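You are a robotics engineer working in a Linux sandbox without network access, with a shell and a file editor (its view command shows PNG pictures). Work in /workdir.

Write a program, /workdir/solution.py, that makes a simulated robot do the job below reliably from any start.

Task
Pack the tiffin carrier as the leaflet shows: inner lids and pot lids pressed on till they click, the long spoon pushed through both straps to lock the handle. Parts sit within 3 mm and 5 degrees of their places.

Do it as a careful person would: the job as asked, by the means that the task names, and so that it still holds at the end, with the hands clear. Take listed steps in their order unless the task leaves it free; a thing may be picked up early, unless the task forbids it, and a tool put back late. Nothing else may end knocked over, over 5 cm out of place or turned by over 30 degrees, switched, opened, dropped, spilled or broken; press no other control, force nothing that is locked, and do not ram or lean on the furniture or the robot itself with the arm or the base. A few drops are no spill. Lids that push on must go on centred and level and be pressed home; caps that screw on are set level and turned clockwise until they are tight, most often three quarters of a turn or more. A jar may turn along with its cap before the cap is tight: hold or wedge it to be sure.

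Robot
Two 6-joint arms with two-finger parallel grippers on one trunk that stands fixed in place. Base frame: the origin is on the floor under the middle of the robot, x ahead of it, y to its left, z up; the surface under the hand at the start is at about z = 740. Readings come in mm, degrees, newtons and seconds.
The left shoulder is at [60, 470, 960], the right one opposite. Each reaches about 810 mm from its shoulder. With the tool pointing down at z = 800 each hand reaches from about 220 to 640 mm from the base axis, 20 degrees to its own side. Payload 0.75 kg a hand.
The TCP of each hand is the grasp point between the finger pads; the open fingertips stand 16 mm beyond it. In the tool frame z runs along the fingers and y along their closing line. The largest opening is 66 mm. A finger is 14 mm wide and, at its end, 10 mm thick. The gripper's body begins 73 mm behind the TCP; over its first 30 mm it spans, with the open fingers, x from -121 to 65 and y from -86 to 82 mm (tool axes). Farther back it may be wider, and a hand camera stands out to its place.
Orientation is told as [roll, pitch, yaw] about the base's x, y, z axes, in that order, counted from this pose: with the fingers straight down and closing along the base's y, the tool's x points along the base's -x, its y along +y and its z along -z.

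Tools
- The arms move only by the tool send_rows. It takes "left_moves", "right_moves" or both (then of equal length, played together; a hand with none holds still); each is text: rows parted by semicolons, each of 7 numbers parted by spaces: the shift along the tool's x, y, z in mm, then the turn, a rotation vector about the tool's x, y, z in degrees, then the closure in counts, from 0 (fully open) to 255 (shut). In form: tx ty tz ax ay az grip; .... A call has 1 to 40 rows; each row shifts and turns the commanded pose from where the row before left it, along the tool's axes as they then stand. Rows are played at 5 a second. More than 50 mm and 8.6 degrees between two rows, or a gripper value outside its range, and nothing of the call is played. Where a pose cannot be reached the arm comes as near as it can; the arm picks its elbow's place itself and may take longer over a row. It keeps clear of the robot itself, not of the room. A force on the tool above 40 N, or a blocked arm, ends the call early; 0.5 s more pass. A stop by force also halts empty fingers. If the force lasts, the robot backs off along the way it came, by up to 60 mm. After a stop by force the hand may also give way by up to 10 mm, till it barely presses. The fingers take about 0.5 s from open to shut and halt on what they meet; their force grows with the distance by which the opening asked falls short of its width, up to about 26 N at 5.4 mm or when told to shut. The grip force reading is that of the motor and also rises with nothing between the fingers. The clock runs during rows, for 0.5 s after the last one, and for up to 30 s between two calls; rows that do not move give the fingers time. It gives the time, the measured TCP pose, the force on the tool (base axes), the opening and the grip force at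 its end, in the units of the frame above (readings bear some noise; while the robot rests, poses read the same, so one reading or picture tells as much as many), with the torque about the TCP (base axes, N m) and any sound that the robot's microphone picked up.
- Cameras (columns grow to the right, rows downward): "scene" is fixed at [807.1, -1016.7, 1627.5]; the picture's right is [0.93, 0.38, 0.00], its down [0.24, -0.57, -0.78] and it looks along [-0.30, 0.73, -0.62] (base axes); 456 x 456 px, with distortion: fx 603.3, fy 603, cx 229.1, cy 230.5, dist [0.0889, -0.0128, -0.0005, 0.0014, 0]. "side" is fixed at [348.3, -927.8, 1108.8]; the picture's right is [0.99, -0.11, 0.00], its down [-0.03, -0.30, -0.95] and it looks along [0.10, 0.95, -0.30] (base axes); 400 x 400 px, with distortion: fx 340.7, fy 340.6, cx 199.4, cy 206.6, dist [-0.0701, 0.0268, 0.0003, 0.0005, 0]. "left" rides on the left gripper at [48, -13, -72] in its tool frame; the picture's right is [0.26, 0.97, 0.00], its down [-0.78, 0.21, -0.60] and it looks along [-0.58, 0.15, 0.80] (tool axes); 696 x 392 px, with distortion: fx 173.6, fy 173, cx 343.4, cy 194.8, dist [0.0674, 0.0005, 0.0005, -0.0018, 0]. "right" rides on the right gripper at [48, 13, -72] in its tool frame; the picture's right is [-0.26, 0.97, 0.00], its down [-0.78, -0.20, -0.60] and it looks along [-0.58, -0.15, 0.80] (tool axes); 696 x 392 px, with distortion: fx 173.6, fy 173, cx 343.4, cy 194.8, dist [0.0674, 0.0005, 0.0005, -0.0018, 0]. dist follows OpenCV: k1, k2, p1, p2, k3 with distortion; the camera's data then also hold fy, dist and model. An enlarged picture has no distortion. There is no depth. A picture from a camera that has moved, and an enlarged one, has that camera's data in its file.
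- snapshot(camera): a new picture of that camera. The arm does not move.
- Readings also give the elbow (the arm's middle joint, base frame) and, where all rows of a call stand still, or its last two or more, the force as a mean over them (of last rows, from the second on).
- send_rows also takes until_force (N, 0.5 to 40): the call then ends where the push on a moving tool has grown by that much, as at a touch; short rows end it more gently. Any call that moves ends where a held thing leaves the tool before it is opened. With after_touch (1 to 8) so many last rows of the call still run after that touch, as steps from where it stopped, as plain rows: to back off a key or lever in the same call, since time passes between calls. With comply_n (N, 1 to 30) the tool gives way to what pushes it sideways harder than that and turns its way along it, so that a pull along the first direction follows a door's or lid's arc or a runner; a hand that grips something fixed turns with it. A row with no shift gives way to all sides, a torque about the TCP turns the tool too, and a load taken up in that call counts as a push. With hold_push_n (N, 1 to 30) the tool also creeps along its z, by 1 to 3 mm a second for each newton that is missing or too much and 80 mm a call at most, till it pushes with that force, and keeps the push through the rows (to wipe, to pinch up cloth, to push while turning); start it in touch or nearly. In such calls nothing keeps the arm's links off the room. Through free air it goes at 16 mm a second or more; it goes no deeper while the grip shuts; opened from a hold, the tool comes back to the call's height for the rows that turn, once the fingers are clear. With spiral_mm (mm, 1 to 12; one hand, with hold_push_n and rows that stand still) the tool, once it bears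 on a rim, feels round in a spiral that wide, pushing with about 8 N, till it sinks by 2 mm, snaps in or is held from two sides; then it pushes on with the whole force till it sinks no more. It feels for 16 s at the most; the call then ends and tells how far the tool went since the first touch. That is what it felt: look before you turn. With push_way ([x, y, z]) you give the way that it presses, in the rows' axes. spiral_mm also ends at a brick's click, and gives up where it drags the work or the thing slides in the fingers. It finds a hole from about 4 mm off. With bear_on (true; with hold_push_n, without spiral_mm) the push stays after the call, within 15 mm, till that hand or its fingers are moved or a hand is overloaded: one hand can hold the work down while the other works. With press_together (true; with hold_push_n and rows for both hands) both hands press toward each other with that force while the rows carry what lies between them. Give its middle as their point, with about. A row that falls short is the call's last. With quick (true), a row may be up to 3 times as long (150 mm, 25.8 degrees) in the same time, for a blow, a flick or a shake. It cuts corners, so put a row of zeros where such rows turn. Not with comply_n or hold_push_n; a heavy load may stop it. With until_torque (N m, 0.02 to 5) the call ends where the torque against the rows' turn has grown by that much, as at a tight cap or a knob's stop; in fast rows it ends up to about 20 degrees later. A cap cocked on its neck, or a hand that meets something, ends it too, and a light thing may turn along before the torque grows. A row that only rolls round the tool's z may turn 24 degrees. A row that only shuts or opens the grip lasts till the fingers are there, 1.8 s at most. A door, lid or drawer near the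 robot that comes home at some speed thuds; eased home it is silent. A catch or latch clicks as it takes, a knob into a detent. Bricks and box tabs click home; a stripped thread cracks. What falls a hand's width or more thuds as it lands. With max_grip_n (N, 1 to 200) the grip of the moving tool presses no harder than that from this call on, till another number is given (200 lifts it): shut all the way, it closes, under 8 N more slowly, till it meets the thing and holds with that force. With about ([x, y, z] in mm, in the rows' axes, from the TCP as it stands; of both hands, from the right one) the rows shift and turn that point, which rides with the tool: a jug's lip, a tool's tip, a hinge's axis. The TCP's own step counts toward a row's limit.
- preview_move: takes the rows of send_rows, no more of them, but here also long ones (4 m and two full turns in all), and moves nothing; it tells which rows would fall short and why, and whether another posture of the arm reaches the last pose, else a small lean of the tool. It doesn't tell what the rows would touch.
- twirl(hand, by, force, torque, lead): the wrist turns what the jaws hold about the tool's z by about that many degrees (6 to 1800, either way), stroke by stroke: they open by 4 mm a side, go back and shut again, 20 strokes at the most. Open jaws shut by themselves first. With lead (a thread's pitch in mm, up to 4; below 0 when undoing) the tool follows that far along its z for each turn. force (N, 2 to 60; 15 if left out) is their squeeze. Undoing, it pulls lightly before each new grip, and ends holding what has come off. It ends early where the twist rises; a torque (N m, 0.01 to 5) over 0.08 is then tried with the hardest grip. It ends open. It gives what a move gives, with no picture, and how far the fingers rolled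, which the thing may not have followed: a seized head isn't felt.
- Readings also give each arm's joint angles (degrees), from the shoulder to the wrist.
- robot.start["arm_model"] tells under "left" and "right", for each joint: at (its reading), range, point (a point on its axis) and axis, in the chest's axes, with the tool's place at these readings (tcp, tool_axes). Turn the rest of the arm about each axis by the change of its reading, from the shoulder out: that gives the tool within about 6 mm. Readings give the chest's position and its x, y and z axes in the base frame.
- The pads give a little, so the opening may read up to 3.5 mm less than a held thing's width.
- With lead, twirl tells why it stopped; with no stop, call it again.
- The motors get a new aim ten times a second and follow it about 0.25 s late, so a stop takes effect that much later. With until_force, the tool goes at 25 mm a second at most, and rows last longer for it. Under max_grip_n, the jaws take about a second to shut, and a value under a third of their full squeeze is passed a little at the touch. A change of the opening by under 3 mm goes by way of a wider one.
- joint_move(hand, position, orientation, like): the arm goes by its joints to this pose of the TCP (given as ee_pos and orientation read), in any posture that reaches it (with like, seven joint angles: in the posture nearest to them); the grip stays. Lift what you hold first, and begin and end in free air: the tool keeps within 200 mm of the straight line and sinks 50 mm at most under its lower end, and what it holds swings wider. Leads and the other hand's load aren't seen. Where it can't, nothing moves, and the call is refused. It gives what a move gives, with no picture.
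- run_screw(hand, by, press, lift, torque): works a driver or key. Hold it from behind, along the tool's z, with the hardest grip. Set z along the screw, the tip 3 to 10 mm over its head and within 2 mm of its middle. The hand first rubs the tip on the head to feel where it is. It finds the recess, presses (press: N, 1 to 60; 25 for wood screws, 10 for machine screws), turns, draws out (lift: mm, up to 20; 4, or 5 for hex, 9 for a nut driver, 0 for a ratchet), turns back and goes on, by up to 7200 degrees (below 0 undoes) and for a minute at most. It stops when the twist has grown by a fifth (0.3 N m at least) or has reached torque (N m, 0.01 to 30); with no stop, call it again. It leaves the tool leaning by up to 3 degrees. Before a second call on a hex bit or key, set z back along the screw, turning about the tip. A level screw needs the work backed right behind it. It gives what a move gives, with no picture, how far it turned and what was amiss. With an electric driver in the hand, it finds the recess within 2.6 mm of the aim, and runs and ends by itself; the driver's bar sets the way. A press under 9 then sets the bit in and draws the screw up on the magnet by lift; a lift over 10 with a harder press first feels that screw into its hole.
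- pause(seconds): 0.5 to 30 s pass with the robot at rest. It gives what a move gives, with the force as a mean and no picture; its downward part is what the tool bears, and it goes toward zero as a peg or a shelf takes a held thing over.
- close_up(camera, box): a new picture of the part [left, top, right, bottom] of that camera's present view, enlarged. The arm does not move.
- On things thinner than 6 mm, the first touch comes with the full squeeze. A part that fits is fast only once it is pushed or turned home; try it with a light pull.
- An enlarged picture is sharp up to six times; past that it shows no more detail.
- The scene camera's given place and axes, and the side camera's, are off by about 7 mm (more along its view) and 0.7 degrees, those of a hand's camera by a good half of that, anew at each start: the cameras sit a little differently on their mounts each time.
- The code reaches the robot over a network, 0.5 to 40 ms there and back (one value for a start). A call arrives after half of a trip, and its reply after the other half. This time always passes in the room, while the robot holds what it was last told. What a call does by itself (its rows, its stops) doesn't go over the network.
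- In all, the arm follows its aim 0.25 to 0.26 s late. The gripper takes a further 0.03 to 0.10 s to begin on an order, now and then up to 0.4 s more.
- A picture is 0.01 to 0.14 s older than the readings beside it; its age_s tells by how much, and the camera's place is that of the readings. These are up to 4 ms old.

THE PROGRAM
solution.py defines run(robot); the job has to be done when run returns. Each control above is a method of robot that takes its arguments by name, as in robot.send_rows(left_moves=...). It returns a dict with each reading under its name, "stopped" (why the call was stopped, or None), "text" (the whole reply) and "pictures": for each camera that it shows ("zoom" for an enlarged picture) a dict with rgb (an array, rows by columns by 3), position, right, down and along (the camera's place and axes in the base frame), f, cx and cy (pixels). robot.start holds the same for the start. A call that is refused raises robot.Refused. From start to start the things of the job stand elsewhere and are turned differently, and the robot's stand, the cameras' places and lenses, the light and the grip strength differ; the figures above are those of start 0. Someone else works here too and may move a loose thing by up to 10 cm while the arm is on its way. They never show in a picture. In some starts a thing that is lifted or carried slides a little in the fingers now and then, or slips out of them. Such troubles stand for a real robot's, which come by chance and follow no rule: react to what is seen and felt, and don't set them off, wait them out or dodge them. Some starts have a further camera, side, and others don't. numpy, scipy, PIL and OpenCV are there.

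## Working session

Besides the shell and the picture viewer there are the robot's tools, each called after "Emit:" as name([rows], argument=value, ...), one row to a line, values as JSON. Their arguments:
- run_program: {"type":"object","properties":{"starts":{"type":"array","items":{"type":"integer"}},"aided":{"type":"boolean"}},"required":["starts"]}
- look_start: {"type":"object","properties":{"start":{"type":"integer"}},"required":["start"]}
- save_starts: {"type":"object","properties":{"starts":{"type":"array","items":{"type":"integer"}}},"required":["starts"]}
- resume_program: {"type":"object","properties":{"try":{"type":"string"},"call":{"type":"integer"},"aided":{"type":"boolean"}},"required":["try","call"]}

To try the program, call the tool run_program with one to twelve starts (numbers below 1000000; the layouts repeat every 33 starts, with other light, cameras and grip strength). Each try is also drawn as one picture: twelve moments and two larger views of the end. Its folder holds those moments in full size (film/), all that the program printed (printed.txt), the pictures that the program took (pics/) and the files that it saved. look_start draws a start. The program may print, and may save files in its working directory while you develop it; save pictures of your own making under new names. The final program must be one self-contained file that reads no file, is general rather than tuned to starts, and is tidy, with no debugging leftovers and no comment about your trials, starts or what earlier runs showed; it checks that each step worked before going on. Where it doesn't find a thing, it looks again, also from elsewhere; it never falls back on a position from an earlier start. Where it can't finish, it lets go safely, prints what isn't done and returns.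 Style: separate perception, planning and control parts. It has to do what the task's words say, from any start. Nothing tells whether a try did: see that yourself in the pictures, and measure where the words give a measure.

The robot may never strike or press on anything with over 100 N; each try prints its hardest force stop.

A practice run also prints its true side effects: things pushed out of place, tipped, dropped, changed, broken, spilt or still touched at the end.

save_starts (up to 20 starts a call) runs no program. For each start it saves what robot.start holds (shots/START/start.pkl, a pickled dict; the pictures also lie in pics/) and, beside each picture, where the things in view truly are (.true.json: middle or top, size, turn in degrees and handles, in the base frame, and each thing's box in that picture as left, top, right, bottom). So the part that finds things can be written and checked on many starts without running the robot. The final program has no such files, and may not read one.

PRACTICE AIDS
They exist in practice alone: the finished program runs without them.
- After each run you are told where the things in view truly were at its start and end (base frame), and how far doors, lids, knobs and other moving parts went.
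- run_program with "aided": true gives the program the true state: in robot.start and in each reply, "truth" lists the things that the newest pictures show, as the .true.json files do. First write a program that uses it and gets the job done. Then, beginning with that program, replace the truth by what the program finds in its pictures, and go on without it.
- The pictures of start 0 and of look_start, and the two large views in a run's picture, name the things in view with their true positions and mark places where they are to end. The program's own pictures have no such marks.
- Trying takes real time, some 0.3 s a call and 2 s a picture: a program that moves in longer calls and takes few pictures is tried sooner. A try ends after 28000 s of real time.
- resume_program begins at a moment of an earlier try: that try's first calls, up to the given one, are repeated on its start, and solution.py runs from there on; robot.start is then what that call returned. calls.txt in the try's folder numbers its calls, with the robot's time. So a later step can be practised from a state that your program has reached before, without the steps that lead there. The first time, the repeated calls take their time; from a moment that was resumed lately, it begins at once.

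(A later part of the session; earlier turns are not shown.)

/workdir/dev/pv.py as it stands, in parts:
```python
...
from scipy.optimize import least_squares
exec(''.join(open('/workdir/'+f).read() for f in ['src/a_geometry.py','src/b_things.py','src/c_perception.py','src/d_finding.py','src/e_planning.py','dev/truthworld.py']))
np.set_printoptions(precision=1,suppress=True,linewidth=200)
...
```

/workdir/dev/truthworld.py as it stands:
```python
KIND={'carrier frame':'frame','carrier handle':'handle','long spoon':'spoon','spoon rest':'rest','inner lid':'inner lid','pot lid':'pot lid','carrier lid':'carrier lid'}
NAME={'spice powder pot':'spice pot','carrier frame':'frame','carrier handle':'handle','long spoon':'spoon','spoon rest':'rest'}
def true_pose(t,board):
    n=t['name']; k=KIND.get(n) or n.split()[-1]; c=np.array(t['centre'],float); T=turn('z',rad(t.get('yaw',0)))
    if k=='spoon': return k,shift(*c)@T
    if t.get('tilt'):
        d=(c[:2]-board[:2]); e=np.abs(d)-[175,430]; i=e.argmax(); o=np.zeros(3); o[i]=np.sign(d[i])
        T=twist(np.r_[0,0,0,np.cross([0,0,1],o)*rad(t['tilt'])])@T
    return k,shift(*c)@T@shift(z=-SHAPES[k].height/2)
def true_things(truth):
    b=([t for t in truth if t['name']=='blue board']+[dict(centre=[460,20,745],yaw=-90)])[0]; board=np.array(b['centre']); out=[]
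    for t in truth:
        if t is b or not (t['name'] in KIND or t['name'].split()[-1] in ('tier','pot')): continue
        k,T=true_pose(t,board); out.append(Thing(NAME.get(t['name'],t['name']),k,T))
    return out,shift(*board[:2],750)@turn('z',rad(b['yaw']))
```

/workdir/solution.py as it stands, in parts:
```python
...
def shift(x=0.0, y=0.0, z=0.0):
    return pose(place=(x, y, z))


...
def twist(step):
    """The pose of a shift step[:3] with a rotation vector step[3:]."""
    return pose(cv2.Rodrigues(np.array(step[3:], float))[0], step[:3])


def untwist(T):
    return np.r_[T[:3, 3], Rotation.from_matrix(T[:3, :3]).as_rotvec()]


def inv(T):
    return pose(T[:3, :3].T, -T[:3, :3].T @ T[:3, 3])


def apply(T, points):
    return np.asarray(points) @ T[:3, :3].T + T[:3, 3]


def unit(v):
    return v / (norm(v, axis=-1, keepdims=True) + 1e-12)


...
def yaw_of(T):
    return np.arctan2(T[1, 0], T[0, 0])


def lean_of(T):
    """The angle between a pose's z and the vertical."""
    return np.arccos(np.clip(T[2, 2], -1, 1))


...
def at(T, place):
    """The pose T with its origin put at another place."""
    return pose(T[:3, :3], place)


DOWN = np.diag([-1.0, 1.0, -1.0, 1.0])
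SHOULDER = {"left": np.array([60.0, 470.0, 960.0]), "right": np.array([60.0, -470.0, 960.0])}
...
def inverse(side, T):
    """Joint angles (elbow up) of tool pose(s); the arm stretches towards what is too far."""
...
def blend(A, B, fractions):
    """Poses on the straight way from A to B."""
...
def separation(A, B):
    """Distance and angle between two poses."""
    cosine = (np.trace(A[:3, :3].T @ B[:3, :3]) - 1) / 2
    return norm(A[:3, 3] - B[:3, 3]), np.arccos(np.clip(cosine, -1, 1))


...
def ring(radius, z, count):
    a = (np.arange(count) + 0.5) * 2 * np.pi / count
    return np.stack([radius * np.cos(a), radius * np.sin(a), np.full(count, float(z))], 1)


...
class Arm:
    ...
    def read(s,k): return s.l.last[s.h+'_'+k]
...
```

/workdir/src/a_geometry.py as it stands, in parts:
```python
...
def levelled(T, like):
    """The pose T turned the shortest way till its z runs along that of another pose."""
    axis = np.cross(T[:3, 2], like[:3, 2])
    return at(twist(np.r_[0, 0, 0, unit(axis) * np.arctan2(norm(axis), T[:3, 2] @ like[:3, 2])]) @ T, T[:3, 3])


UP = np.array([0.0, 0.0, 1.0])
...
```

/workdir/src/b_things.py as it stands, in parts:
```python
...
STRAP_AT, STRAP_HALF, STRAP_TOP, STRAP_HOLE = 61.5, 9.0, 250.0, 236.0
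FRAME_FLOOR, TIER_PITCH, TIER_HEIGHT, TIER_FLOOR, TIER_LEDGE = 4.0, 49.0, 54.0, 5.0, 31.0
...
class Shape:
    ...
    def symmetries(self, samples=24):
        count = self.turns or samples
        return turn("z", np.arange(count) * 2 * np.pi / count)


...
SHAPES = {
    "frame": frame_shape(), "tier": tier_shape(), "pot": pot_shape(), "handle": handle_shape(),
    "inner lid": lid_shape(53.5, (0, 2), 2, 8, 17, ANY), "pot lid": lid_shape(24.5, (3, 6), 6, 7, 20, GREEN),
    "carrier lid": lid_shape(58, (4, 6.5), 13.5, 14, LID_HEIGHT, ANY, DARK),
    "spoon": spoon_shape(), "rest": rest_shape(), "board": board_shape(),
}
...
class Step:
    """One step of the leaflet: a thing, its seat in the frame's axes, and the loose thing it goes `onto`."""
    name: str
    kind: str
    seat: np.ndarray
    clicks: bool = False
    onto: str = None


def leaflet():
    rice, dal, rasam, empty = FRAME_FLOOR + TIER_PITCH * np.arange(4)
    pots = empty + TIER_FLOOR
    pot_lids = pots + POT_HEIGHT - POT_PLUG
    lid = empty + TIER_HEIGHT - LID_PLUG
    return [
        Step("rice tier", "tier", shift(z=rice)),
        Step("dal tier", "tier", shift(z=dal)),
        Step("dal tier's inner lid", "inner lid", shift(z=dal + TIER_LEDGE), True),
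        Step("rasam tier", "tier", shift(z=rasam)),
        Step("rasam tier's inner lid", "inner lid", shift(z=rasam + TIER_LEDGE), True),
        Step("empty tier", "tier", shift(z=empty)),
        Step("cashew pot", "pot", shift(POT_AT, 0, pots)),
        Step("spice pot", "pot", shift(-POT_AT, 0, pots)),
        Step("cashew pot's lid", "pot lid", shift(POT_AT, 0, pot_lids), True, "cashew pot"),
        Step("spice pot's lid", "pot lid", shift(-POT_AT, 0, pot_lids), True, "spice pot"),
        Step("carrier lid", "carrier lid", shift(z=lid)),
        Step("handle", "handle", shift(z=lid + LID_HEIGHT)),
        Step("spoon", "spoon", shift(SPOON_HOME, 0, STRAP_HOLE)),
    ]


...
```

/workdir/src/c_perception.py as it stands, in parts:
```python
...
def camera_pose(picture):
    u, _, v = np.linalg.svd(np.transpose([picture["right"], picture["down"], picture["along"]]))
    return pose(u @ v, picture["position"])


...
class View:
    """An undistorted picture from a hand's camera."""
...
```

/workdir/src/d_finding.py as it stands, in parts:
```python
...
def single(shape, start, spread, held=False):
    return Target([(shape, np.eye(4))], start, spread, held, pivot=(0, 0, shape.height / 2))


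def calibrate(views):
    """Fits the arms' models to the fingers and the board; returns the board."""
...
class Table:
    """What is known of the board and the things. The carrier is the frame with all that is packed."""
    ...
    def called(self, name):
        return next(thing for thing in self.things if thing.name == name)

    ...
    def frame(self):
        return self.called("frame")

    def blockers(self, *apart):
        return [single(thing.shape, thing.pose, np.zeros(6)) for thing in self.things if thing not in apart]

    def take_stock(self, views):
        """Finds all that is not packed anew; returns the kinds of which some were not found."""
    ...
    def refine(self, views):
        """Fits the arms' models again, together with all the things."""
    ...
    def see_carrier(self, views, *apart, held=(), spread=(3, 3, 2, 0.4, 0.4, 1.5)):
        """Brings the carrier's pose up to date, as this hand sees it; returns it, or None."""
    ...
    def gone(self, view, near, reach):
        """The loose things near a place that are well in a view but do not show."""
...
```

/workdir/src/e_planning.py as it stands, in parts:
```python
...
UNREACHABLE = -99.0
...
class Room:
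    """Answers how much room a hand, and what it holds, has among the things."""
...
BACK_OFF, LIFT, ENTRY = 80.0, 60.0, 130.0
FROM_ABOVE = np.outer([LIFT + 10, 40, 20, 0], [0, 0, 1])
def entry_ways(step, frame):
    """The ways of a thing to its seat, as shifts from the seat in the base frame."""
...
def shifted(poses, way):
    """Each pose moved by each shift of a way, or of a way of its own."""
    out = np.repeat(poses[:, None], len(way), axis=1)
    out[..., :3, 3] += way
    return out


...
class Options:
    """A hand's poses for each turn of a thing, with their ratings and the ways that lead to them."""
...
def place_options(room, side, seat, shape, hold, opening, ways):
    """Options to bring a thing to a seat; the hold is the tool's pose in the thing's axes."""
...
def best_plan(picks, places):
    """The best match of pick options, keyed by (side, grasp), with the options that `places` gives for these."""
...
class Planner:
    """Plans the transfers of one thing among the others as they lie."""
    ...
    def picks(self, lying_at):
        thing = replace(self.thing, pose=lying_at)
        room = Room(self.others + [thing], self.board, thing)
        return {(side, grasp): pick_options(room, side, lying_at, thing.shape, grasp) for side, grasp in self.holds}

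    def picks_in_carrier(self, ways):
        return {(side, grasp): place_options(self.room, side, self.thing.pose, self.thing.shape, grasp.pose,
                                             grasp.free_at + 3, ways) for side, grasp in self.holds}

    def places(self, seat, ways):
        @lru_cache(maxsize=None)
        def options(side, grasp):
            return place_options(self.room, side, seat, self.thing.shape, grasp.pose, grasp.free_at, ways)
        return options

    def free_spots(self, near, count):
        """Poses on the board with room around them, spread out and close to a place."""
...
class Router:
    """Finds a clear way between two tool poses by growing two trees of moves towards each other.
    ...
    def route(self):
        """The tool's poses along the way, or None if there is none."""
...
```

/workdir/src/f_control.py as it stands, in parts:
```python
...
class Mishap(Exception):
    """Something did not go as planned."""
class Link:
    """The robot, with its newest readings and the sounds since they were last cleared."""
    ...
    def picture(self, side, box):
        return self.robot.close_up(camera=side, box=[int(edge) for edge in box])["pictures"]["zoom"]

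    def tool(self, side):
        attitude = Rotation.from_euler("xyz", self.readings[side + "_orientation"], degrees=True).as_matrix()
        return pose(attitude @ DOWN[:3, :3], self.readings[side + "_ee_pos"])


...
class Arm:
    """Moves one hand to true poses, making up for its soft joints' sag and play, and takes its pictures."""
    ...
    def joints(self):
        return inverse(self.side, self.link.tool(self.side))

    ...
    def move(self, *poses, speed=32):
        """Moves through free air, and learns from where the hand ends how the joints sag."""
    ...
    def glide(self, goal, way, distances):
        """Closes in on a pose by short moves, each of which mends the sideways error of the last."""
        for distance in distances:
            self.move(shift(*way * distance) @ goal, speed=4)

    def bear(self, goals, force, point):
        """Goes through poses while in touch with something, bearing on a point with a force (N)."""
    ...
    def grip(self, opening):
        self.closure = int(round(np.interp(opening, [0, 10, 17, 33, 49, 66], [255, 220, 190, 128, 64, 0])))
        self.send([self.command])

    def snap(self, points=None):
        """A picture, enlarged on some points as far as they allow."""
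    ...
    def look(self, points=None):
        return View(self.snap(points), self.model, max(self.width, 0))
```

```bash
cd /workdir && cat > src/g_job.py <<'E'


# ======================================================================================
# Control: the job
# ======================================================================================

# The right hand's x, y, z, heading, tilt and lean (degrees); the left hand mirrors them.
PARKED = (280, -450, 1080, 0, 0, 0)
LOOKOUTS = [(300, -400, 1060, 0, 10, 0), (430, -430, 1060, 75, 20, 0), (520, -330, 1060, 60, 10, -15),
            (420, -170, 1060, 70, 25, 0), (330, -150, 1060, 0, 25, 0), (400, -200, 1060, -60, 0, 0),
            (500, -380, 1060, -40, 0, 20), (270, -330, 1080, 20, 0, -15)]
WIDE_OPEN = 66.0
GOOD_PLAN, ROOMY_PICK = 15.0, 8.0
ATTEMPTS = 7


def lookout(side, x, y, z, heading, tilt, lean):
    mirror = 1 if side == "right" else -1
    return shift(x, mirror * y, z) @ tool(*rad([mirror * heading, tilt, mirror * lean]))


class Hold:
    """A thing in a hand; `inside` is its pose in the tool's axes."""

    def __init__(self, arm, thing, grasp):
        self.arm, self.thing, self.grasp = arm, thing, grasp
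        self.inside = inv(arm.pose) @ thing.pose

    @property
    def firm(self):
        return max(0.8, self.grasp.width - 5) < self.arm.width < self.grasp.width + 3.5

    @property
    def pose(self):
        return self.arm.pose @ self.inside

    def blocker(self):
        return single(self.thing.shape, self.inside, np.zeros(6), held=True)

    def check(self):
        if not self.firm:
            raise Mishap(f"the {self.thing.name} is not in the fingers")

    def see(self, views, table, degrees=2.0):
        """Brings the pose in the hand up to date; tells whether the thing showed."""
        shape = self.thing.shape
        spread = [1.5, 1.5, 1.5, degrees, degrees, degrees * (shape.turns > 0) / 2]
        inside = follow(views, [(shape, np.eye(4))], self.inside, spread, table.blockers(self.thing), True, self.grasp.pose[:3, 3])
        self.inside = self.inside if inside is None else inside
        return inside is not None

    def aim(self, seat, planned):
        """The tool's pose that has the thing on a seat, turned as in a planned pose of the tool."""
        turned = planned @ self.inside
        if self.thing.shape.turns:
            goal = min(seat @ self.thing.shape.symmetries(), key=lambda T: separation(T, turned)[1])
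        else:
            goal = at(levelled(turned, seat), seat[:3, 3])
        return goal @ inv(self.inside)


class Job:
    def __init__(self, robot):
        self.link = Link(robot)
        self.arms = {side: Arm(self.link, side) for side in SHOULDER}
        self.steps, self.done = leaflet(), 0
        self.table = self.hold = self.begun = None
        self.way_out = {side: [] for side in SHOULDER}

    # ---- getting about ----

    def room(self):
        return Room([thing for thing in self.table.things if not (self.hold and thing is self.hold.thing)], self.table.board)

    def leave(self, arm):
        """Takes a hand back along the way by which it came close to something."""
        poses, self.way_out[arm.side] = self.way_out[arm.side], []
        if poses:
            arm.move(*poses, speed=12)

    def travel(self, arm, goal):
        self.leave(arm)
        load = (self.hold.thing.shape, self.hold.inside) if self.hold and self.hold.arm is arm else None
        poses = Router(self.room(), arm.side, arm.pose, goal, max(arm.width, 0), load).route()
        if poses is None:
            raise Mishap(f"there is no clear way for the {arm.side} hand")
        arm.move(*poses, speed=24 if load else 34)

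    def park(self, arm):
        parked = lookout(arm.side, *PARKED)
        self.leave(arm)
        if separation(arm.pose, parked)[0] > 30:
            if arm.pose[2, 3] > 1040 and lean_of(arm.pose @ DOWN) < rad(35):
                arm.move(parked)
            else:
                self.travel(arm, parked)

    def take_hand(self, side):
        for arm in self.arms.values():
            if arm.side != side:
                self.park(arm)
        return self.arms[side]

    # ---- looking round ----

    def look_round(self, variant):
        """Pictures from high above the table; each variant takes them from other places."""
        views, aside = [], np.array([(0, 0, 0, 0, 0, 0), (-25, 40, 0, 20, 0, 0), (15, -35, 0, -20, 5, 0)][variant % 3])
        for side in self.arms:
            arm, pictures, mounts = self.take_hand(side), [], []
            self.park(arm)
            arm.grip(WIDE_OPEN)
            for place in LOOKOUTS:
                arm.move(lookout(side, *(place + aside)))
                pictures.append(arm.snap())
                mounts.append(untwist(inv(self.link.tool(side) @ arm.model.told_mount) @ camera_pose(pictures[-1])))
            if self.table is None:
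                arm.model.told_mount = arm.model.told_mount @ twist(np.median(mounts, axis=0))
            views += [View(picture, arm.model, WIDE_OPEN) for picture in pictures]
        return views

    def survey(self):
        """Finds everything, looking again from elsewhere while something is missing."""
        views, first = [], self.table is None
        for variant in range(3):
            views = views[-2 * len(LOOKOUTS):] + self.look_round(variant)
            if first:
                board = calibrate(views)
                self.table = Table(board.pose())
            missing = ["board"] if first and board.agreement < 0.55 else self.table.take_stock(views)
            if not missing:
                break
        if first and "board" not in missing:
            self.table.refine(views)
        return missing

    # ---- planning the next transfer ----

    def thing_for(self, step, things):
        """Of like things, the one nearest to the frame goes first."""
        fitting = [t for t in things if not t.packed and t.name in (step.name, step.kind)]
        return min(fitting, key=lambda thing: norm(thing.place - self.table.frame.place), default=None)

    def seat(self, step):
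        nominal = self.table.frame.pose @ step.seat
        below = [thing for thing in self.table.things if thing.packed and thing.name == step.onto]
        return shift(*(below[0].place - nominal[:3, 3]) * [1, 1, 0]) @ nominal if below else nominal

    def onward(self, planner, step):
        return planner.places(self.seat(step), entry_ways(step, self.table.frame.pose))

    def make_way(self):
        """Moves a thing that the growing stack would put out of reach to a free spot."""
        things = [replace(thing) for thing in self.table.things]
        for step in self.steps[self.done:]:
            foreseen = self.thing_for(step, things)
            if foreseen is None:
                continue
            if step is not self.steps[self.done] and norm((foreseen.place - self.table.frame.place)[:2]) < 260:
                later = Planner(things, self.table.board, foreseen)
                if max(pick.ratings.max() for pick in later.picks(foreseen.pose).values()) < ROOMY_PICK:
                    thing = self.table.things[things.index(foreseen)]
                    planner = Planner(self.table.things, self.table.board, thing)
                    rating, plan, spot = planner.relay(later, self.onward(later, step), self.table.frame.place)
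                    if rating > GOOD_PLAN:
                        return self.relay(thing, plan, spot)
            foreseen.pose, foreseen.packed = self.seat(step), True

    def attempt(self, step):
        """Brings the step's thing one transfer nearer to its seat; tells whether it sits there."""
        thing = self.begun or self.thing_for(step, self.table.things)
        if thing is None:
            raise Mishap(f"the {step.name} was not found")
        planner = Planner(self.table.things, self.table.board, thing)
        ways, onward = entry_ways(step, self.table.frame.pose), self.onward(planner, step)
        plan = best_plan(planner.picks_in_carrier(ways) if thing.packed else planner.picks(thing.pose), onward)
        if plan.rating < GOOD_PLAN and not thing.packed:
            rating, first, spot = planner.relay(planner, onward, self.table.frame.place)
            if rating > plan.rating + 4:
                self.relay(thing, first, spot)
                return False
        if plan.side is None:
            raise Mishap(f"no hand can bring the {step.name} to its place")
        self.pick(thing, plan)
        self.insert(step, plan)
        return self.inspect(step, self.arms[plan.side])

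    # ---- taking and putting down ----

    def pick(self, thing, plan):
        arm, grasp = self.take_hand(plan.side), plan.grasp
        held_as, way = inv(thing.pose) @ plan.pick, plan.pick_way
        self.leave(arm)
        arm.grip(grasp.free_at + 3 if thing.packed else grasp.open_to)
        self.travel(arm, shift(*way[0]) @ plan.pick)
        if self.table.gone(arm.look(), thing.place, 150):
            raise Mishap("something has been moved")
        lean = 0.5 if lean_of(thing.pose) < rad(2) else 3.0
        back, views = unit(way[-2]), []
        for shifts in (way[:1], [*(w for w in way[1:-1] if norm(w) > 32), 30 * back]):
            poses = shifted((thing.pose @ held_as)[None], np.array(shifts))[0]
            self.way_out[arm.side] = list(poses[::-1]) + self.way_out[arm.side]
            if views:
                arm.move(*poses, speed=10)
            views.append(arm.look(thing.cloud()))
            if not self.table.see(views, thing, [4, 4, 2, lean, lean, 2]) and (len(views) > 1 or not thing.packed):
                raise Mishap(f"the {thing.name} is not where it was")
        arm.glide(thing.pose @ held_as, back, (22, 14, 8, 4, 0))
        arm.grip(0)
        self.hold = Hold(arm, thing, grasp)
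        self.hold.check()
        if not thing.packed:
            self.lift()
        thing.packed = False

    def lift(self):
        hold, arm = self.hold, self.hold.arm
        begun = arm.pose
        self.way_out[arm.side] = [shift(z=LIFT + 10) @ begun]
        for height, speed in ((14, 4), (LIFT + 10, 9)):
            arm.move(shift(z=height) @ begun, speed=speed)
            hold.check()
        self.way_out[arm.side] = []
        hold.see([arm.look(apply(hold.pose, hold.thing.shape.cloud))], self.table, degrees=4.0)

    def carry(self, seat, ways, plan):
        """Carries the held thing to the start of a way to its seat; returns the tool's pose there and the way."""
        hold, arm = self.hold, self.hold.arm
        options = place_options(self.room(), arm.side, seat, hold.thing.shape, inv(hold.inside), hold.grasp.free_at, ways)
        best = np.argmax(options.ratings - 0.5 * np.abs(inverse(arm.side, options.poses)[:, 5] - arm.joints[5]))
        place, way = options.poses[best], options.ways[best]
        if options.ratings[best] < UNREACHABLE / 2:
            place, way = hold.aim(seat, plan.place), plan.place_way
        self.travel(arm, shift(*way[0]) @ place)
        hold.check()
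        return place, way

    def release(self):
        hold, self.hold = self.hold, None
        hold.arm.grip(hold.grasp.free_at)
        return hold.thing

    def put_down(self, spot, plan):
        hold, arm = self.hold, self.hold.arm
        place, way = self.carry(spot, [FROM_ABOVE], plan)
        self.way_out[arm.side] = [arm.pose]
        hold.see([arm.look(apply(hold.pose, hold.thing.shape.cloud))], self.table)
        place = hold.aim(spot, place)
        arm.move(shift(z=12) @ place, speed=10)
        arm.glide(place, UP, (8, 4))
        arm.bear([place], -5 * UP, spot[:3, 3])
        hold.thing.pose = at(levelled(hold.pose, spot), [*hold.pose[:2, 3], spot[2, 3]])
        self.release()
        self.leave(arm)

    def relay(self, thing, plan, spot):
        self.pick(thing, plan)
        self.put_down(spot, plan)

    # ---- packing ----

    def align(self, step, place):
        """Looks at the held thing and the carrier; returns the tool's pose that seats the thing."""
        hold, arm, table = self.hold, self.hold.arm, self.table
        hold.check()
        cloud = hold.thing.shape.cloud
        views = [arm.look(), arm.look(np.r_[apply(hold.pose, cloud), apply(self.seat(step), cloud)])]
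        hold.see(views, table)
        hold.thing.pose = hold.pose
        if table.see_carrier(views, held=[hold.blocker()]) is None:
            raise Mishap("the carrier is not where it was")
        if step.onto:
            table.see(views, table.called(step.onto), [1, 1, 0.2, 0.2, 0.2, 0])
        return hold.aim(self.seat(step), place)

    def insert(self, step, plan):
        arm, thing = self.hold.arm, self.hold.thing
        if thing is self.begun:
            place, way = self.hold.aim(self.seat(step), plan.pick), plan.pick_way
        else:
            place, way = self.carry(self.seat(step), entry_ways(step, self.table.frame.pose), plan)
            place = self.align(step, place)
        if step.kind == "spoon":
            self.thread(step, place, way)
        else:
            self.lower(step, place, way)
        thing.pose, thing.packed, self.begun = self.hold.pose, True, thing
        self.release()

    def lower(self, step, place, way):
        """Brings the held thing in between the straps, over its seat and down onto it."""
        arm, thing = self.hold.arm, self.hold.thing
        inward = [w for w in way if w[2] == way[0][2]]
        catch = STRAP_TOP - step.seat[2, 3] if step.kind == "handle" else 5.0
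        if thing is not self.begun and len(inward) > 1:
            near = 0.35 * inward[0] + 0.65 * inward[-1]
            self.way_out[arm.side] = [arm.pose]
            arm.move(shift(*near) @ place, speed=12)
            place = self.align(step, place)
            self.way_out[arm.side] = list(shifted(place[None], [inward[-1], inward[0]])[0])
            arm.move(shift(*near) @ place)
            arm.move(shift(*inward[-1]) @ place, speed=4)
        self.way_out[arm.side] = list(shifted(place[None], [inward[-1], inward[0]])[0])
        if thing is self.begun:
            arm.move(shift(z=catch + 11) @ arm.pose, speed=4)
        arm.move(shift(z=catch + 11) @ place, speed=6)
        place = self.align(step, place)
        self.link.sounds = ""
        arm.glide(place, UP, catch + np.array([8, 5, 2]))
        if step.kind == "handle":
            self.feel_in(shift(z=catch - 4) @ place, 0.0, 2.0, sweep=self.table.frame.pose[:3, 0])
        if not thing.clicked:
            self.feel_in(place, 5.0, 1.5)
        if step.clicks and not thing.clicked:
            self.press_home(place)
        if step.kind == "pot lid" and thing.clicked:
            self.centre_pot(step, place)

    def feel_in(self, place, force, slack, sweep=None):
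        """Bears down lightly; while the thing stays too high, it is moved about till it drops in."""
        arm, point = self.hold.arm, (place @ self.hold.inside)[:3, 3]
        arm.bear([place], -force * UP, point)
        for radius in (1.5, 3.0, 4.0):
            if arm.pose[2, 3] - place[2, 3] < slack or "snap" in self.link.sounds:
                break
            offsets = ring(radius, 0, 8) if sweep is None else np.outer([radius, -radius], sweep)
            arm.bear([*shifted(place[None], offsets)[0], place], -force * UP, point)

    def press_home(self, place):
        """Presses ever harder on the held lid till it clicks."""
        arm, point = self.hold.arm, (place @ self.hold.inside)[:3, 3]
        for force in (9, 13, 17, 21, 25, 29):
            if "snap" in self.link.sounds:
                break
            arm.bear([place], -force * UP, point)
        arm.bear([place], -2 * UP, point)
        self.hold.thing.clicked = "snap" in self.link.sounds

    def centre_pot(self, step, place):
        pass

    def thread(self, step, place, way):
        """Pushes the spoon through the straps, aiming anew before each hole."""
        arm, back = self.hold.arm, unit(way[0])
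        self.way_out[arm.side] = [shift(*way[0]) @ place]
        for distances in ((165, 160, 156), (153, 150, 147), (143, 138, 130, 90, 45, 32), (29, 26, 23), (19, 14, 8)):
            if self.hold.thing is not self.begun or distances[-1] < 10:
                arm.glide(place, back, distances)
                place = self.align(step, place)
        arm.glide(shift(z=-1.5) @ place, back, (4, 0))
        self.way_out[arm.side] = [shift(z=LIFT) @ place]

    def inspect(self, step, arm):
        """Looks at the thing that was let go; tells whether it sits as it should."""
        thing, table, views = self.begun, self.table, []
        up, out = self.way_out[arm.side][0], self.way_out[arm.side][-1]
        for goal in (up, blend(up, out, [0.5])[0]):
            arm.move(goal, speed=8)
            views += [arm.look(), arm.look(thing.cloud())]
        self.way_out[arm.side] = [out]
        held = [single(thing.shape, thing.pose, np.zeros(6))]
        if table.see_carrier(views, thing, held=held) is None or not table.see(views, thing, [3, 3, 2, 2, 2, 2]):
            raise Mishap(f"the {step.name} does not show on the carrier")
        seat = table.frame.pose @ step.seat
        off = inv(seat) @ thing.pose
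        self.off = off
        sits = norm(off[:2, 3]) < 2.3 and abs(off[2, 3]) < 2.3 and (lean_of(off) < rad(2.5) or step.kind == "spoon")
        if step.clicks:
            sits = thing.clicked and (sits or step.kind == "inner lid")
        if sits:
            thing.pose = at(levelled(thing.pose, seat), apply(seat, off[:3, 3] * [1, 1, 0]))
        return sits

    # ---- setbacks and the whole ----

    def let_go(self):
        """Puts down what is still held, and takes the hands out of the way."""
        if self.hold and not self.hold.firm:
            self.release()
        if self.hold:
            hold = self.hold
            self.leave(hold.arm)
            hold.thing.pose, self.begun = hold.pose, None
            planner = Planner(self.table.things, self.table.board, hold.thing)
            here = {(hold.arm.side, hold.grasp): Options(hold.arm.pose[None], np.zeros(1), [None])}
            plan, spot = max(((best_plan(here, planner.places(spot, [FROM_ABOVE])), spot)
                              for spot in planner.free_spots(hold.pose[:3, 3], 12)), key=lambda found: found[0].rating)
            self.put_down(spot, plan)
        for arm in self.arms.values():
            self.park(arm)

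    def pack(self, step):
        lost = False
        for _ in range(ATTEMPTS):
            try:
                if lost:
                    self.let_go()
                    self.survey()
                    lost = False
                if self.begun is None:
                    self.make_way()
                if self.attempt(step):
                    self.begun = None
                    return True
            except Mishap as mishap:
                print(f"{step.name}: {mishap}")
                lost = True
        return False

    def run(self):
        for arm in self.arms.values():
            arm.move(at(arm.pose, [*arm.pose[:2, 3], 1075]), lookout(arm.side, *PARKED))
        missing = self.survey()
        if {"board", "frame"} & set(missing):
            print("Not found:", ", ".join(missing))
            return
        while self.done < len(self.steps) and self.pack(self.steps[self.done]):
            self.done += 1
        self.let_go()


def run(robot):
    job = Job(robot)
    try:
        job.run()
    except Mishap as mishap:
        print(mishap)
    left = [step.name for step in job.steps[job.done:]]
    print("Not packed: " + ", ".join(left) if left else "The carrier is packed.")
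E
python3 - <<'E'
s=open('src/b_things.py').read()
s=s.replace("shift(z=dal + TIER_LEDGE), True)",'shift(z=dal + TIER_LEDGE), True, "dal tier")').replace("shift(z=rasam + TIER_LEDGE), True)",'shift(z=rasam + TIER_LEDGE), True, "rasam tier")').replace("and the loose thing it goes `onto`","and for a lid the thing it goes `onto`")
open('src/b_things.py','w').write(s)
E
cat > dev/logger.py <<'E'


# ---------------- development log ----------------
import pickle,time,traceback
np.set_printoptions(linewidth=220,suppress=True,precision=1)
LOG=open('log.txt','w'); EV=[]; G={'truth':{},'n':0,'pics':0}
def say(*a):
    print('[%d %.0f]'%(G['n'],G['job'].link.readings['t']),*a,file=LOG,flush=True)
def f1(v): return '('+' '.join('%.1f'%x for x in np.ravel(v))+')'
def tru(thing,near=None):
    c=[t for t in G.get('now') or [] if NAME.get(t['name'],t['name'])==thing.name]
    if not c: return None
    ref=thing.place if near is None else near
    t=min(c,key=lambda t:norm(np.array(t['centre'])-ref)); p=np.array(t['centre'],float)
    if thing.kind=='frame': p[2]=750
    elif thing.kind!='spoon': p[2]-=thing.shape.height/2
    return p,t
def mid(thing,T=None):
    T=thing.pose if T is None else T
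    if thing.kind=='frame': return T[:3,3]
    return T[:3,3] if thing.kind=='spoon' else apply(T,[0,0,thing.shape.height/2])-[0,0,thing.shape.height/2]
def wrapm(cls,name,before=None,after=None):
    old=getattr(cls,name)
    def new(self,*a,**k):
        if before: before(self,*a,**k)
        r=old(self,*a,**k)
        if after:
            try: after(self,r,*a,**k)
            except Exception: say('logger',traceback.format_exc()[-300:])
        return r
    setattr(cls,name,new)
def _picture(self,side,box):
    r=self.robot.close_up(camera=side,box=[int(e) for e in box]); G['n']+=1; G['pics']+=1; p=r['pictures']['zoom']; p['index']=G['pics']
    if r.get('truth'): G['now']=r['truth']
    EV.append(('pic',G['n'],dict({k:v for k,v in p.items() if k!='rgb'},cam=side,truth=r.get('truth'),read={k:v for k,v in self.readings.items() if k not in('pictures','text','truth')})))
    return p
Link.picture=_picture
def _play(self,r,side,rows):
    G['n']+=1
    if r or self.readings.get('heard'): say('   !!',r,self.readings.get('heard'))
wrapm(Link,'play',after=_play)
def _vinit(self,r,picture,*a): self.index=picture['index']
wrapm(View,'__init__',after=_vinit)
_follow=follow
def follow(views,parts,start,spread,others,held=False,pivot=(0,0,0)):
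    T=_follow(views,parts,start,spread,others,held,pivot); t=G['lastfit']
    nm={id(v):k for k,v in SHAPES.items()}
    EV.append(('follow',G['n'],dict(views=[(v.index,v.opening) for v in views],parts=[(nm[id(s)],p) for s,p in parts],start=start,spread=spread,held=held,pivot=pivot,out=T,err={v.model.side:(v.model.error.copy(),v.model.told_mount) for v in views},others=[([(nm[id(s)],p) for s,p in o.parts],o.pose(),o.held) for o in others])))
    G.setdefault('fits',[]).append('%s%d/%d'%('' if T is not None else 'FAIL',t.seen,100*t.agreement)); return T
_fit=fit
def fit(views,targets,*a,**k):
    G['lastfit']=targets[0]; return _fit(views,targets,*a,**k)
def fits(): return ' '.join(G.pop('fits',[]))
def _survey(j,r):
    say('survey missing',r,'board',f1(j.table.board[:2,3]),*[h[0]+f1(deg(a.model.error[:6]))+f1(a.model.error[9:12]) for h,a in j.arms.items()])
    say('   ',' '.join('%s%s%s'%(t.name,f1(t.place),'^%d'%deg(lean_of(t.pose)) if lean_of(t.pose)>.04 else '') for t in j.table.things))
wrapm(Job,'survey',after=_survey)
def _pick0(j,thing,plan): say('== pick',thing.name,plan.side,'rating %.0f'%plan.rating,'tilt %.0f'%deg(lean_of(plan.pick@DOWN)),'heading %.0f>%.0f'%(deg(yaw_of(plan.pick@DOWN)),deg(yaw_of(plan.place@DOWN))),'again'*thing.packed); G['was']=thing.pose.copy()
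def _hinit(h,r,arm,thing,grasp):
    s=thing.shape.symmetries(360)@grasp.pose; e=min((untwist(inv(T)@inv(h.inside)) for T in s),key=lambda e:norm(e[3:]))
    say('   grasp: seen-survey',f1(thing.place-G['was'][:3,3]),'tool err',f1(e[:3]),'width',arm.width,fits()); G['in0']=h.inside
wrapm(Job,'pick',before=_pick0); wrapm(Hold,'__init__',after=_hinit)
def inhand(h):
    d=untwist(inv(G['in0'])@h.inside); G['in0']=h.inside; t=tru(h.thing,h.pose[:3,3])
    return 'hand'+f1(d[:3])+f1(deg(d[3:]))+' lean %.1f'%deg(lean_of(h.pose))+('/%s'%t[1].get('tilt') if t else '')
wrapm(Job,'lift',after=lambda j,r: say('   lifted',inhand(j.hold),'w',j.hold.arm.width,fits()))
def _align(j,r,step,place):
    h=j.hold; fr=j.table.frame; rel=mid(h.thing,h.pose)-j.seat(step)[:3,3]; a,b=tru(h.thing,h.pose[:3,3]),tru(j.table.called(step.onto) if step.onto else fr); s=''
    if a and b:
        true=a[0]-np.r_[b[0][:2],750+step.seat[2,3]]-(0 if step.onto else fr.pose[:3,:3]@step.seat[:3,3]*[1,1,0]); s='ERR'+f1(rel-true)
    say('   align rel',f1(rel),s,inhand(h),'fr',f1(fr.place),'%.1f %.1f'%(deg(lean_of(fr.pose)),deg(yaw_of(fr.pose))),fits())
wrapm(Job,'align',after=_align)
def _bear(a,r,goals,force,point): say('     bear %.0f n%d'%(-force[2],len(goals)),f1(a.pose[:3,3]-goals[-1][:3,3]),'F',f1(a.link.readings[a.side+'_force']))
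wrapm(Arm,'bear',after=_bear)
def _glide(a,r,goal,way,d): say('     glide',f1(a.pose[:3,3]-goal[:3,3]-way*d[-1]))
wrapm(Arm,'glide',after=_glide)
def _inspect(j,r,step,arm):
    t=j.begun; a,b=tru(t),tru(j.table.frame); fr=j.table.frame.pose; s=''
    if a and b: s='TRUE'+f1(fr[:3,:3].T@(a[0]-b[0])-step.seat[:3,3])+' tilt %s frame %s %s'%(a[1].get('tilt'),f1(b[0][:2]),b[1]['yaw'])
    say('   inspect',r,f1(j.off[:3,3]),'%.1f'%deg(lean_of(j.off)),s,fits())
wrapm(Job,'inspect',after=_inspect)
wrapm(Job,'put_down',before=lambda j,spot,plan: say('   put down at',f1(spot[:3,3])))
def _minit(m,r,text): say('   MISHAP',text,fits())
Mishap.__init__=lambda self,text:(Exception.__init__(self,text),_minit(self,None,text))[0]
wrapm(Job,'__init__',after=lambda j,r,robot: G.update(job=j))
_run=run
def run(robot):
    try: _run(robot)
    except Exception: print(traceback.format_exc()[-900:])
    finally: pickle.dump(EV,open('events.pkl','wb')); say('end cpu %.0f'%time.process_time())
E
cat > dev/build.sh <<'E'
#!/bin/bash
cd /workdir; cat src/[a-g]_*.py > solution.py
if [ "$1" = dev ]; then head -2 dev/truthworld.py >> solution.py; cat dev/logger.py $2 >> solution.py; fi
python3 -c "exec(open('solution.py').read())"
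E
chmod +x dev/build.sh; dev/build.sh dev; sed -i "s#'src/e_planning.py',#'src/e_planning.py','src/f_control.py','src/g_job.py',#" dev/pv.py
```

```text
(no output)
```

Emit:
run_program(starts=[0,18], aided=true)

```text
start 0: the program ran to its end; ended at 57 s after 37 calls; force stops 0; side effects: none; picture: runs/018_start0/film.png
truly, at the start (base frame, mm): carrier frame middle [415.0, 20.0, 875.0], turned -90.0 degrees; rice tier middle [550.0, -140.0, 777.0], turned -90.0 degrees; dal tier middle [585.0, 168.0, 777.0], turned 100.0 degrees; rasam tier middle [633.0, 373.0, 777.0], turned 9.0 degrees; empty tier middle [400.0, -140.0, 777.0], turned -90.0 degrees; spice powder pot middle [515.0, -255.0, 762.0], turned -90.0 degrees; cashew pot middle [528.0, -404.0, 762.0], turned 162.0 degrees; carrier lid middle [570.0, 20.0, 764.0], turned -90.0 degrees; carrier handle middle [335.0, -280.0, 777.0], turned -90.0 degrees; long spoon middle [312.0, 28.0, 768.0], turned -90.0 degrees; inner lid middle [400.0, 180.0, 758.0], turned -90.0 degrees; inner lid middle [430.0, 393.0, 758.0], turned -3.0 degrees; pot lid middle [377.0, -415.0, 758.0], turned -106.0 degrees; pot lid middle [425.0, -255.0, 760.0], turned -90.0 degrees; spoon rest middle [312.0, 45.0, 760.0], turned -90.0 degrees; blue board middle [460.0, 20.0, 745.0], turned -90.0 degrees
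truly, at the end (base frame, mm): carrier frame middle [415.0, 20.0, 875.0], turned -90.0 degrees; rice tier middle [550.0, -140.0, 777.0], turned -90.0 degrees; dal tier middle [585.0, 168.0, 777.0], turned 100.0 degrees; rasam tier middle [633.0, 373.0, 777.0], turned 9.0 degrees; empty tier middle [400.0, -140.0, 777.0], turned -90.0 degrees; spice powder pot middle [515.0, -255.0, 762.0], turned -90.0 degrees; cashew pot middle [528.0, -404.0, 762.0], turned 162.0 degrees; carrier lid middle [570.0, 20.0, 764.0], turned -90.0 degrees; carrier handle middle [335.0, -280.0, 777.0], turned -90.0 degrees; long spoon middle [312.0, 28.0, 768.0], turned -90.0 degrees; inner lid middle [400.0, 180.0, 758.0], turned -90.0 degrees; inner lid middle [430.0, 393.0, 758.0], turned -3.0 degrees; pot lid middle [377.0, -415.0, 758.0], turned -106.0 degrees; pot lid middle [425.0, -255.0, 760.0], turned -90.0 degrees; orange t-shirt middle [388.0, 612.0, 778.0]; blue plastic basin middle [495.0, 607.0, 765.0], turned -90.0 degrees
, line 1916, in pack
    self.make_way()
    ~~~~~~~~~~~~~^^
  File "solution.py", line 1676, in make_way
    if max(pick.ratings.max() for pick in later.picks(foreseen.pose).values()) < ROOMY_PICK:
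                                          ~~~~~~~~~~~^^^^^^^^^^^^^^^
  File "solution.py", line 1251, in picks
    return {(side, grasp): pick_options(room, side, lying_at, thing.shape, grasp) for side, grasp in self.holds}
                           ~~~~~~~~~~~~^^^^^^^^^^^^^^^^^^^^^^^^^^^^^^^^^^^^^^^^^^
  File "solution.py", line 1196, in pick_options
    poses = np.concatenate([shifted(grasped, FROM_ABOVE[:2]), shifted(grasped, ways)], axis=1)
                                                              ~~~~~~~^^^^^^^^^^^^^^^
  File "solution.py", line 1180, in shifted
    out[..., :3, 3] += way
ValueError: operands could not be broadcast together with shapes (24,24,3) (24,4,3) (24,24,3)

start 18: the program ran to its end; ended at 58 s after 37 calls; force stops 0; side effects: none; picture: runs/018_start18/film.png
truly, at the start (base frame, mm): carrier frame middle [415.0, -30.0, 875.0], turned -90.0 degrees; rice tier middle [550.0, -190.0, 777.0], turned -90.0 degrees; dal tier middle [550.0, 130.0, 777.0], turned -90.0 degrees; rasam tier middle [559.0, 309.0, 777.0], turned -131.0 degrees; empty tier middle [400.0, -190.0, 777.0], turned -90.0 degrees; spice powder pot middle [605.0, -323.0, 762.0], turned 134.0 degrees; cashew pot middle [534.0, -409.0, 762.0], turned 112.0 degrees; carrier lid middle [570.0, -30.0, 764.0], turned -90.0 degrees; carrier handle middle [335.0, -330.0, 777.0], turned -90.0 degrees; long spoon middle [312.0, -22.0, 768.0], turned -90.0 degrees; inner lid middle [400.0, 130.0, 758.0], turned -90.0 degrees; inner lid middle [329.0, 348.0, 758.0], turned 172.0 degrees; pot lid middle [447.0, -440.0, 760.0], turned 33.0 degrees; pot lid middle [425.0, -305.0, 760.0], turned -90.0 degrees; spoon rest middle [312.0, -5.0,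 760.0], turned -90.0 degrees; blue board middle [460.0, -30.0, 745.0], turned -90.0 degrees
truly, at the end (base frame, mm): carrier frame middle [415.0, -30.0, 875.0], turned -90.0 degrees; rice tier middle [550.0, -190.0, 777.0], turned -90.0 degrees; dal tier middle [550.0, 130.0, 777.0], turned -90.0 degrees; rasam tier middle [559.0, 309.0, 777.0], turned -131.0 degrees; empty tier middle [400.0, -190.0, 777.0], turned -90.0 degrees; spice powder pot middle [605.0, -323.0, 762.0], turned 134.0 degrees; cashew pot middle [534.0, -409.0, 762.0], turned 112.0 degrees; carrier lid middle [570.0, -30.0, 764.0], turned -90.0 degrees; carrier handle middle [335.0, -330.0, 777.0], turned -90.0 degrees; long spoon middle [312.0, -22.0, 768.0], turned -90.0 degrees; inner lid middle [400.0, 130.0, 758.0], turned -90.0 degrees; inner lid middle [329.0, 348.0, 758.0], turned 172.0 degrees; pot lid middle [447.0, -440.0, 760.0], turned 33.0 degrees; pot lid middle [425.0, -305.0, 760.0], turned -90.0 degrees; orange t-shirt middle [389.0, 562.0, 778.0]; blue plastic basin middle [495.0, 557.0, 765.0], turned -90.0 degrees
, line 1916, in pack
    self.make_way()
    ~~~~~~~~~~~~~^^
  File "solution.py", line 1676, in make_way
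    if max(pick.ratings.max() for pick in later.picks(foreseen.pose).values()) < ROOMY_PICK:
                                          ~~~~~~~~~~~^^^^^^^^^^^^^^^
  File "solution.py", line 1251, in picks
    return {(side, grasp): pick_options(room, side, lying_at, thing.shape, grasp) for side, grasp in self.holds}
                           ~~~~~~~~~~~~^^^^^^^^^^^^^^^^^^^^^^^^^^^^^^^^^^^^^^^^^^
  File "solution.py", line 1196, in pick_options
    poses = np.concatenate([shifted(grasped, FROM_ABOVE[:2]), shifted(grasped, ways)], axis=1)
                                                              ~~~~~~~^^^^^^^^^^^^^^^
  File "solution.py", line 1180, in shifted
    out[..., :3, 3] += way
ValueError: operands could not be broadcast together with shapes (24,24,3) (24,4,3) (24,24,3)
```

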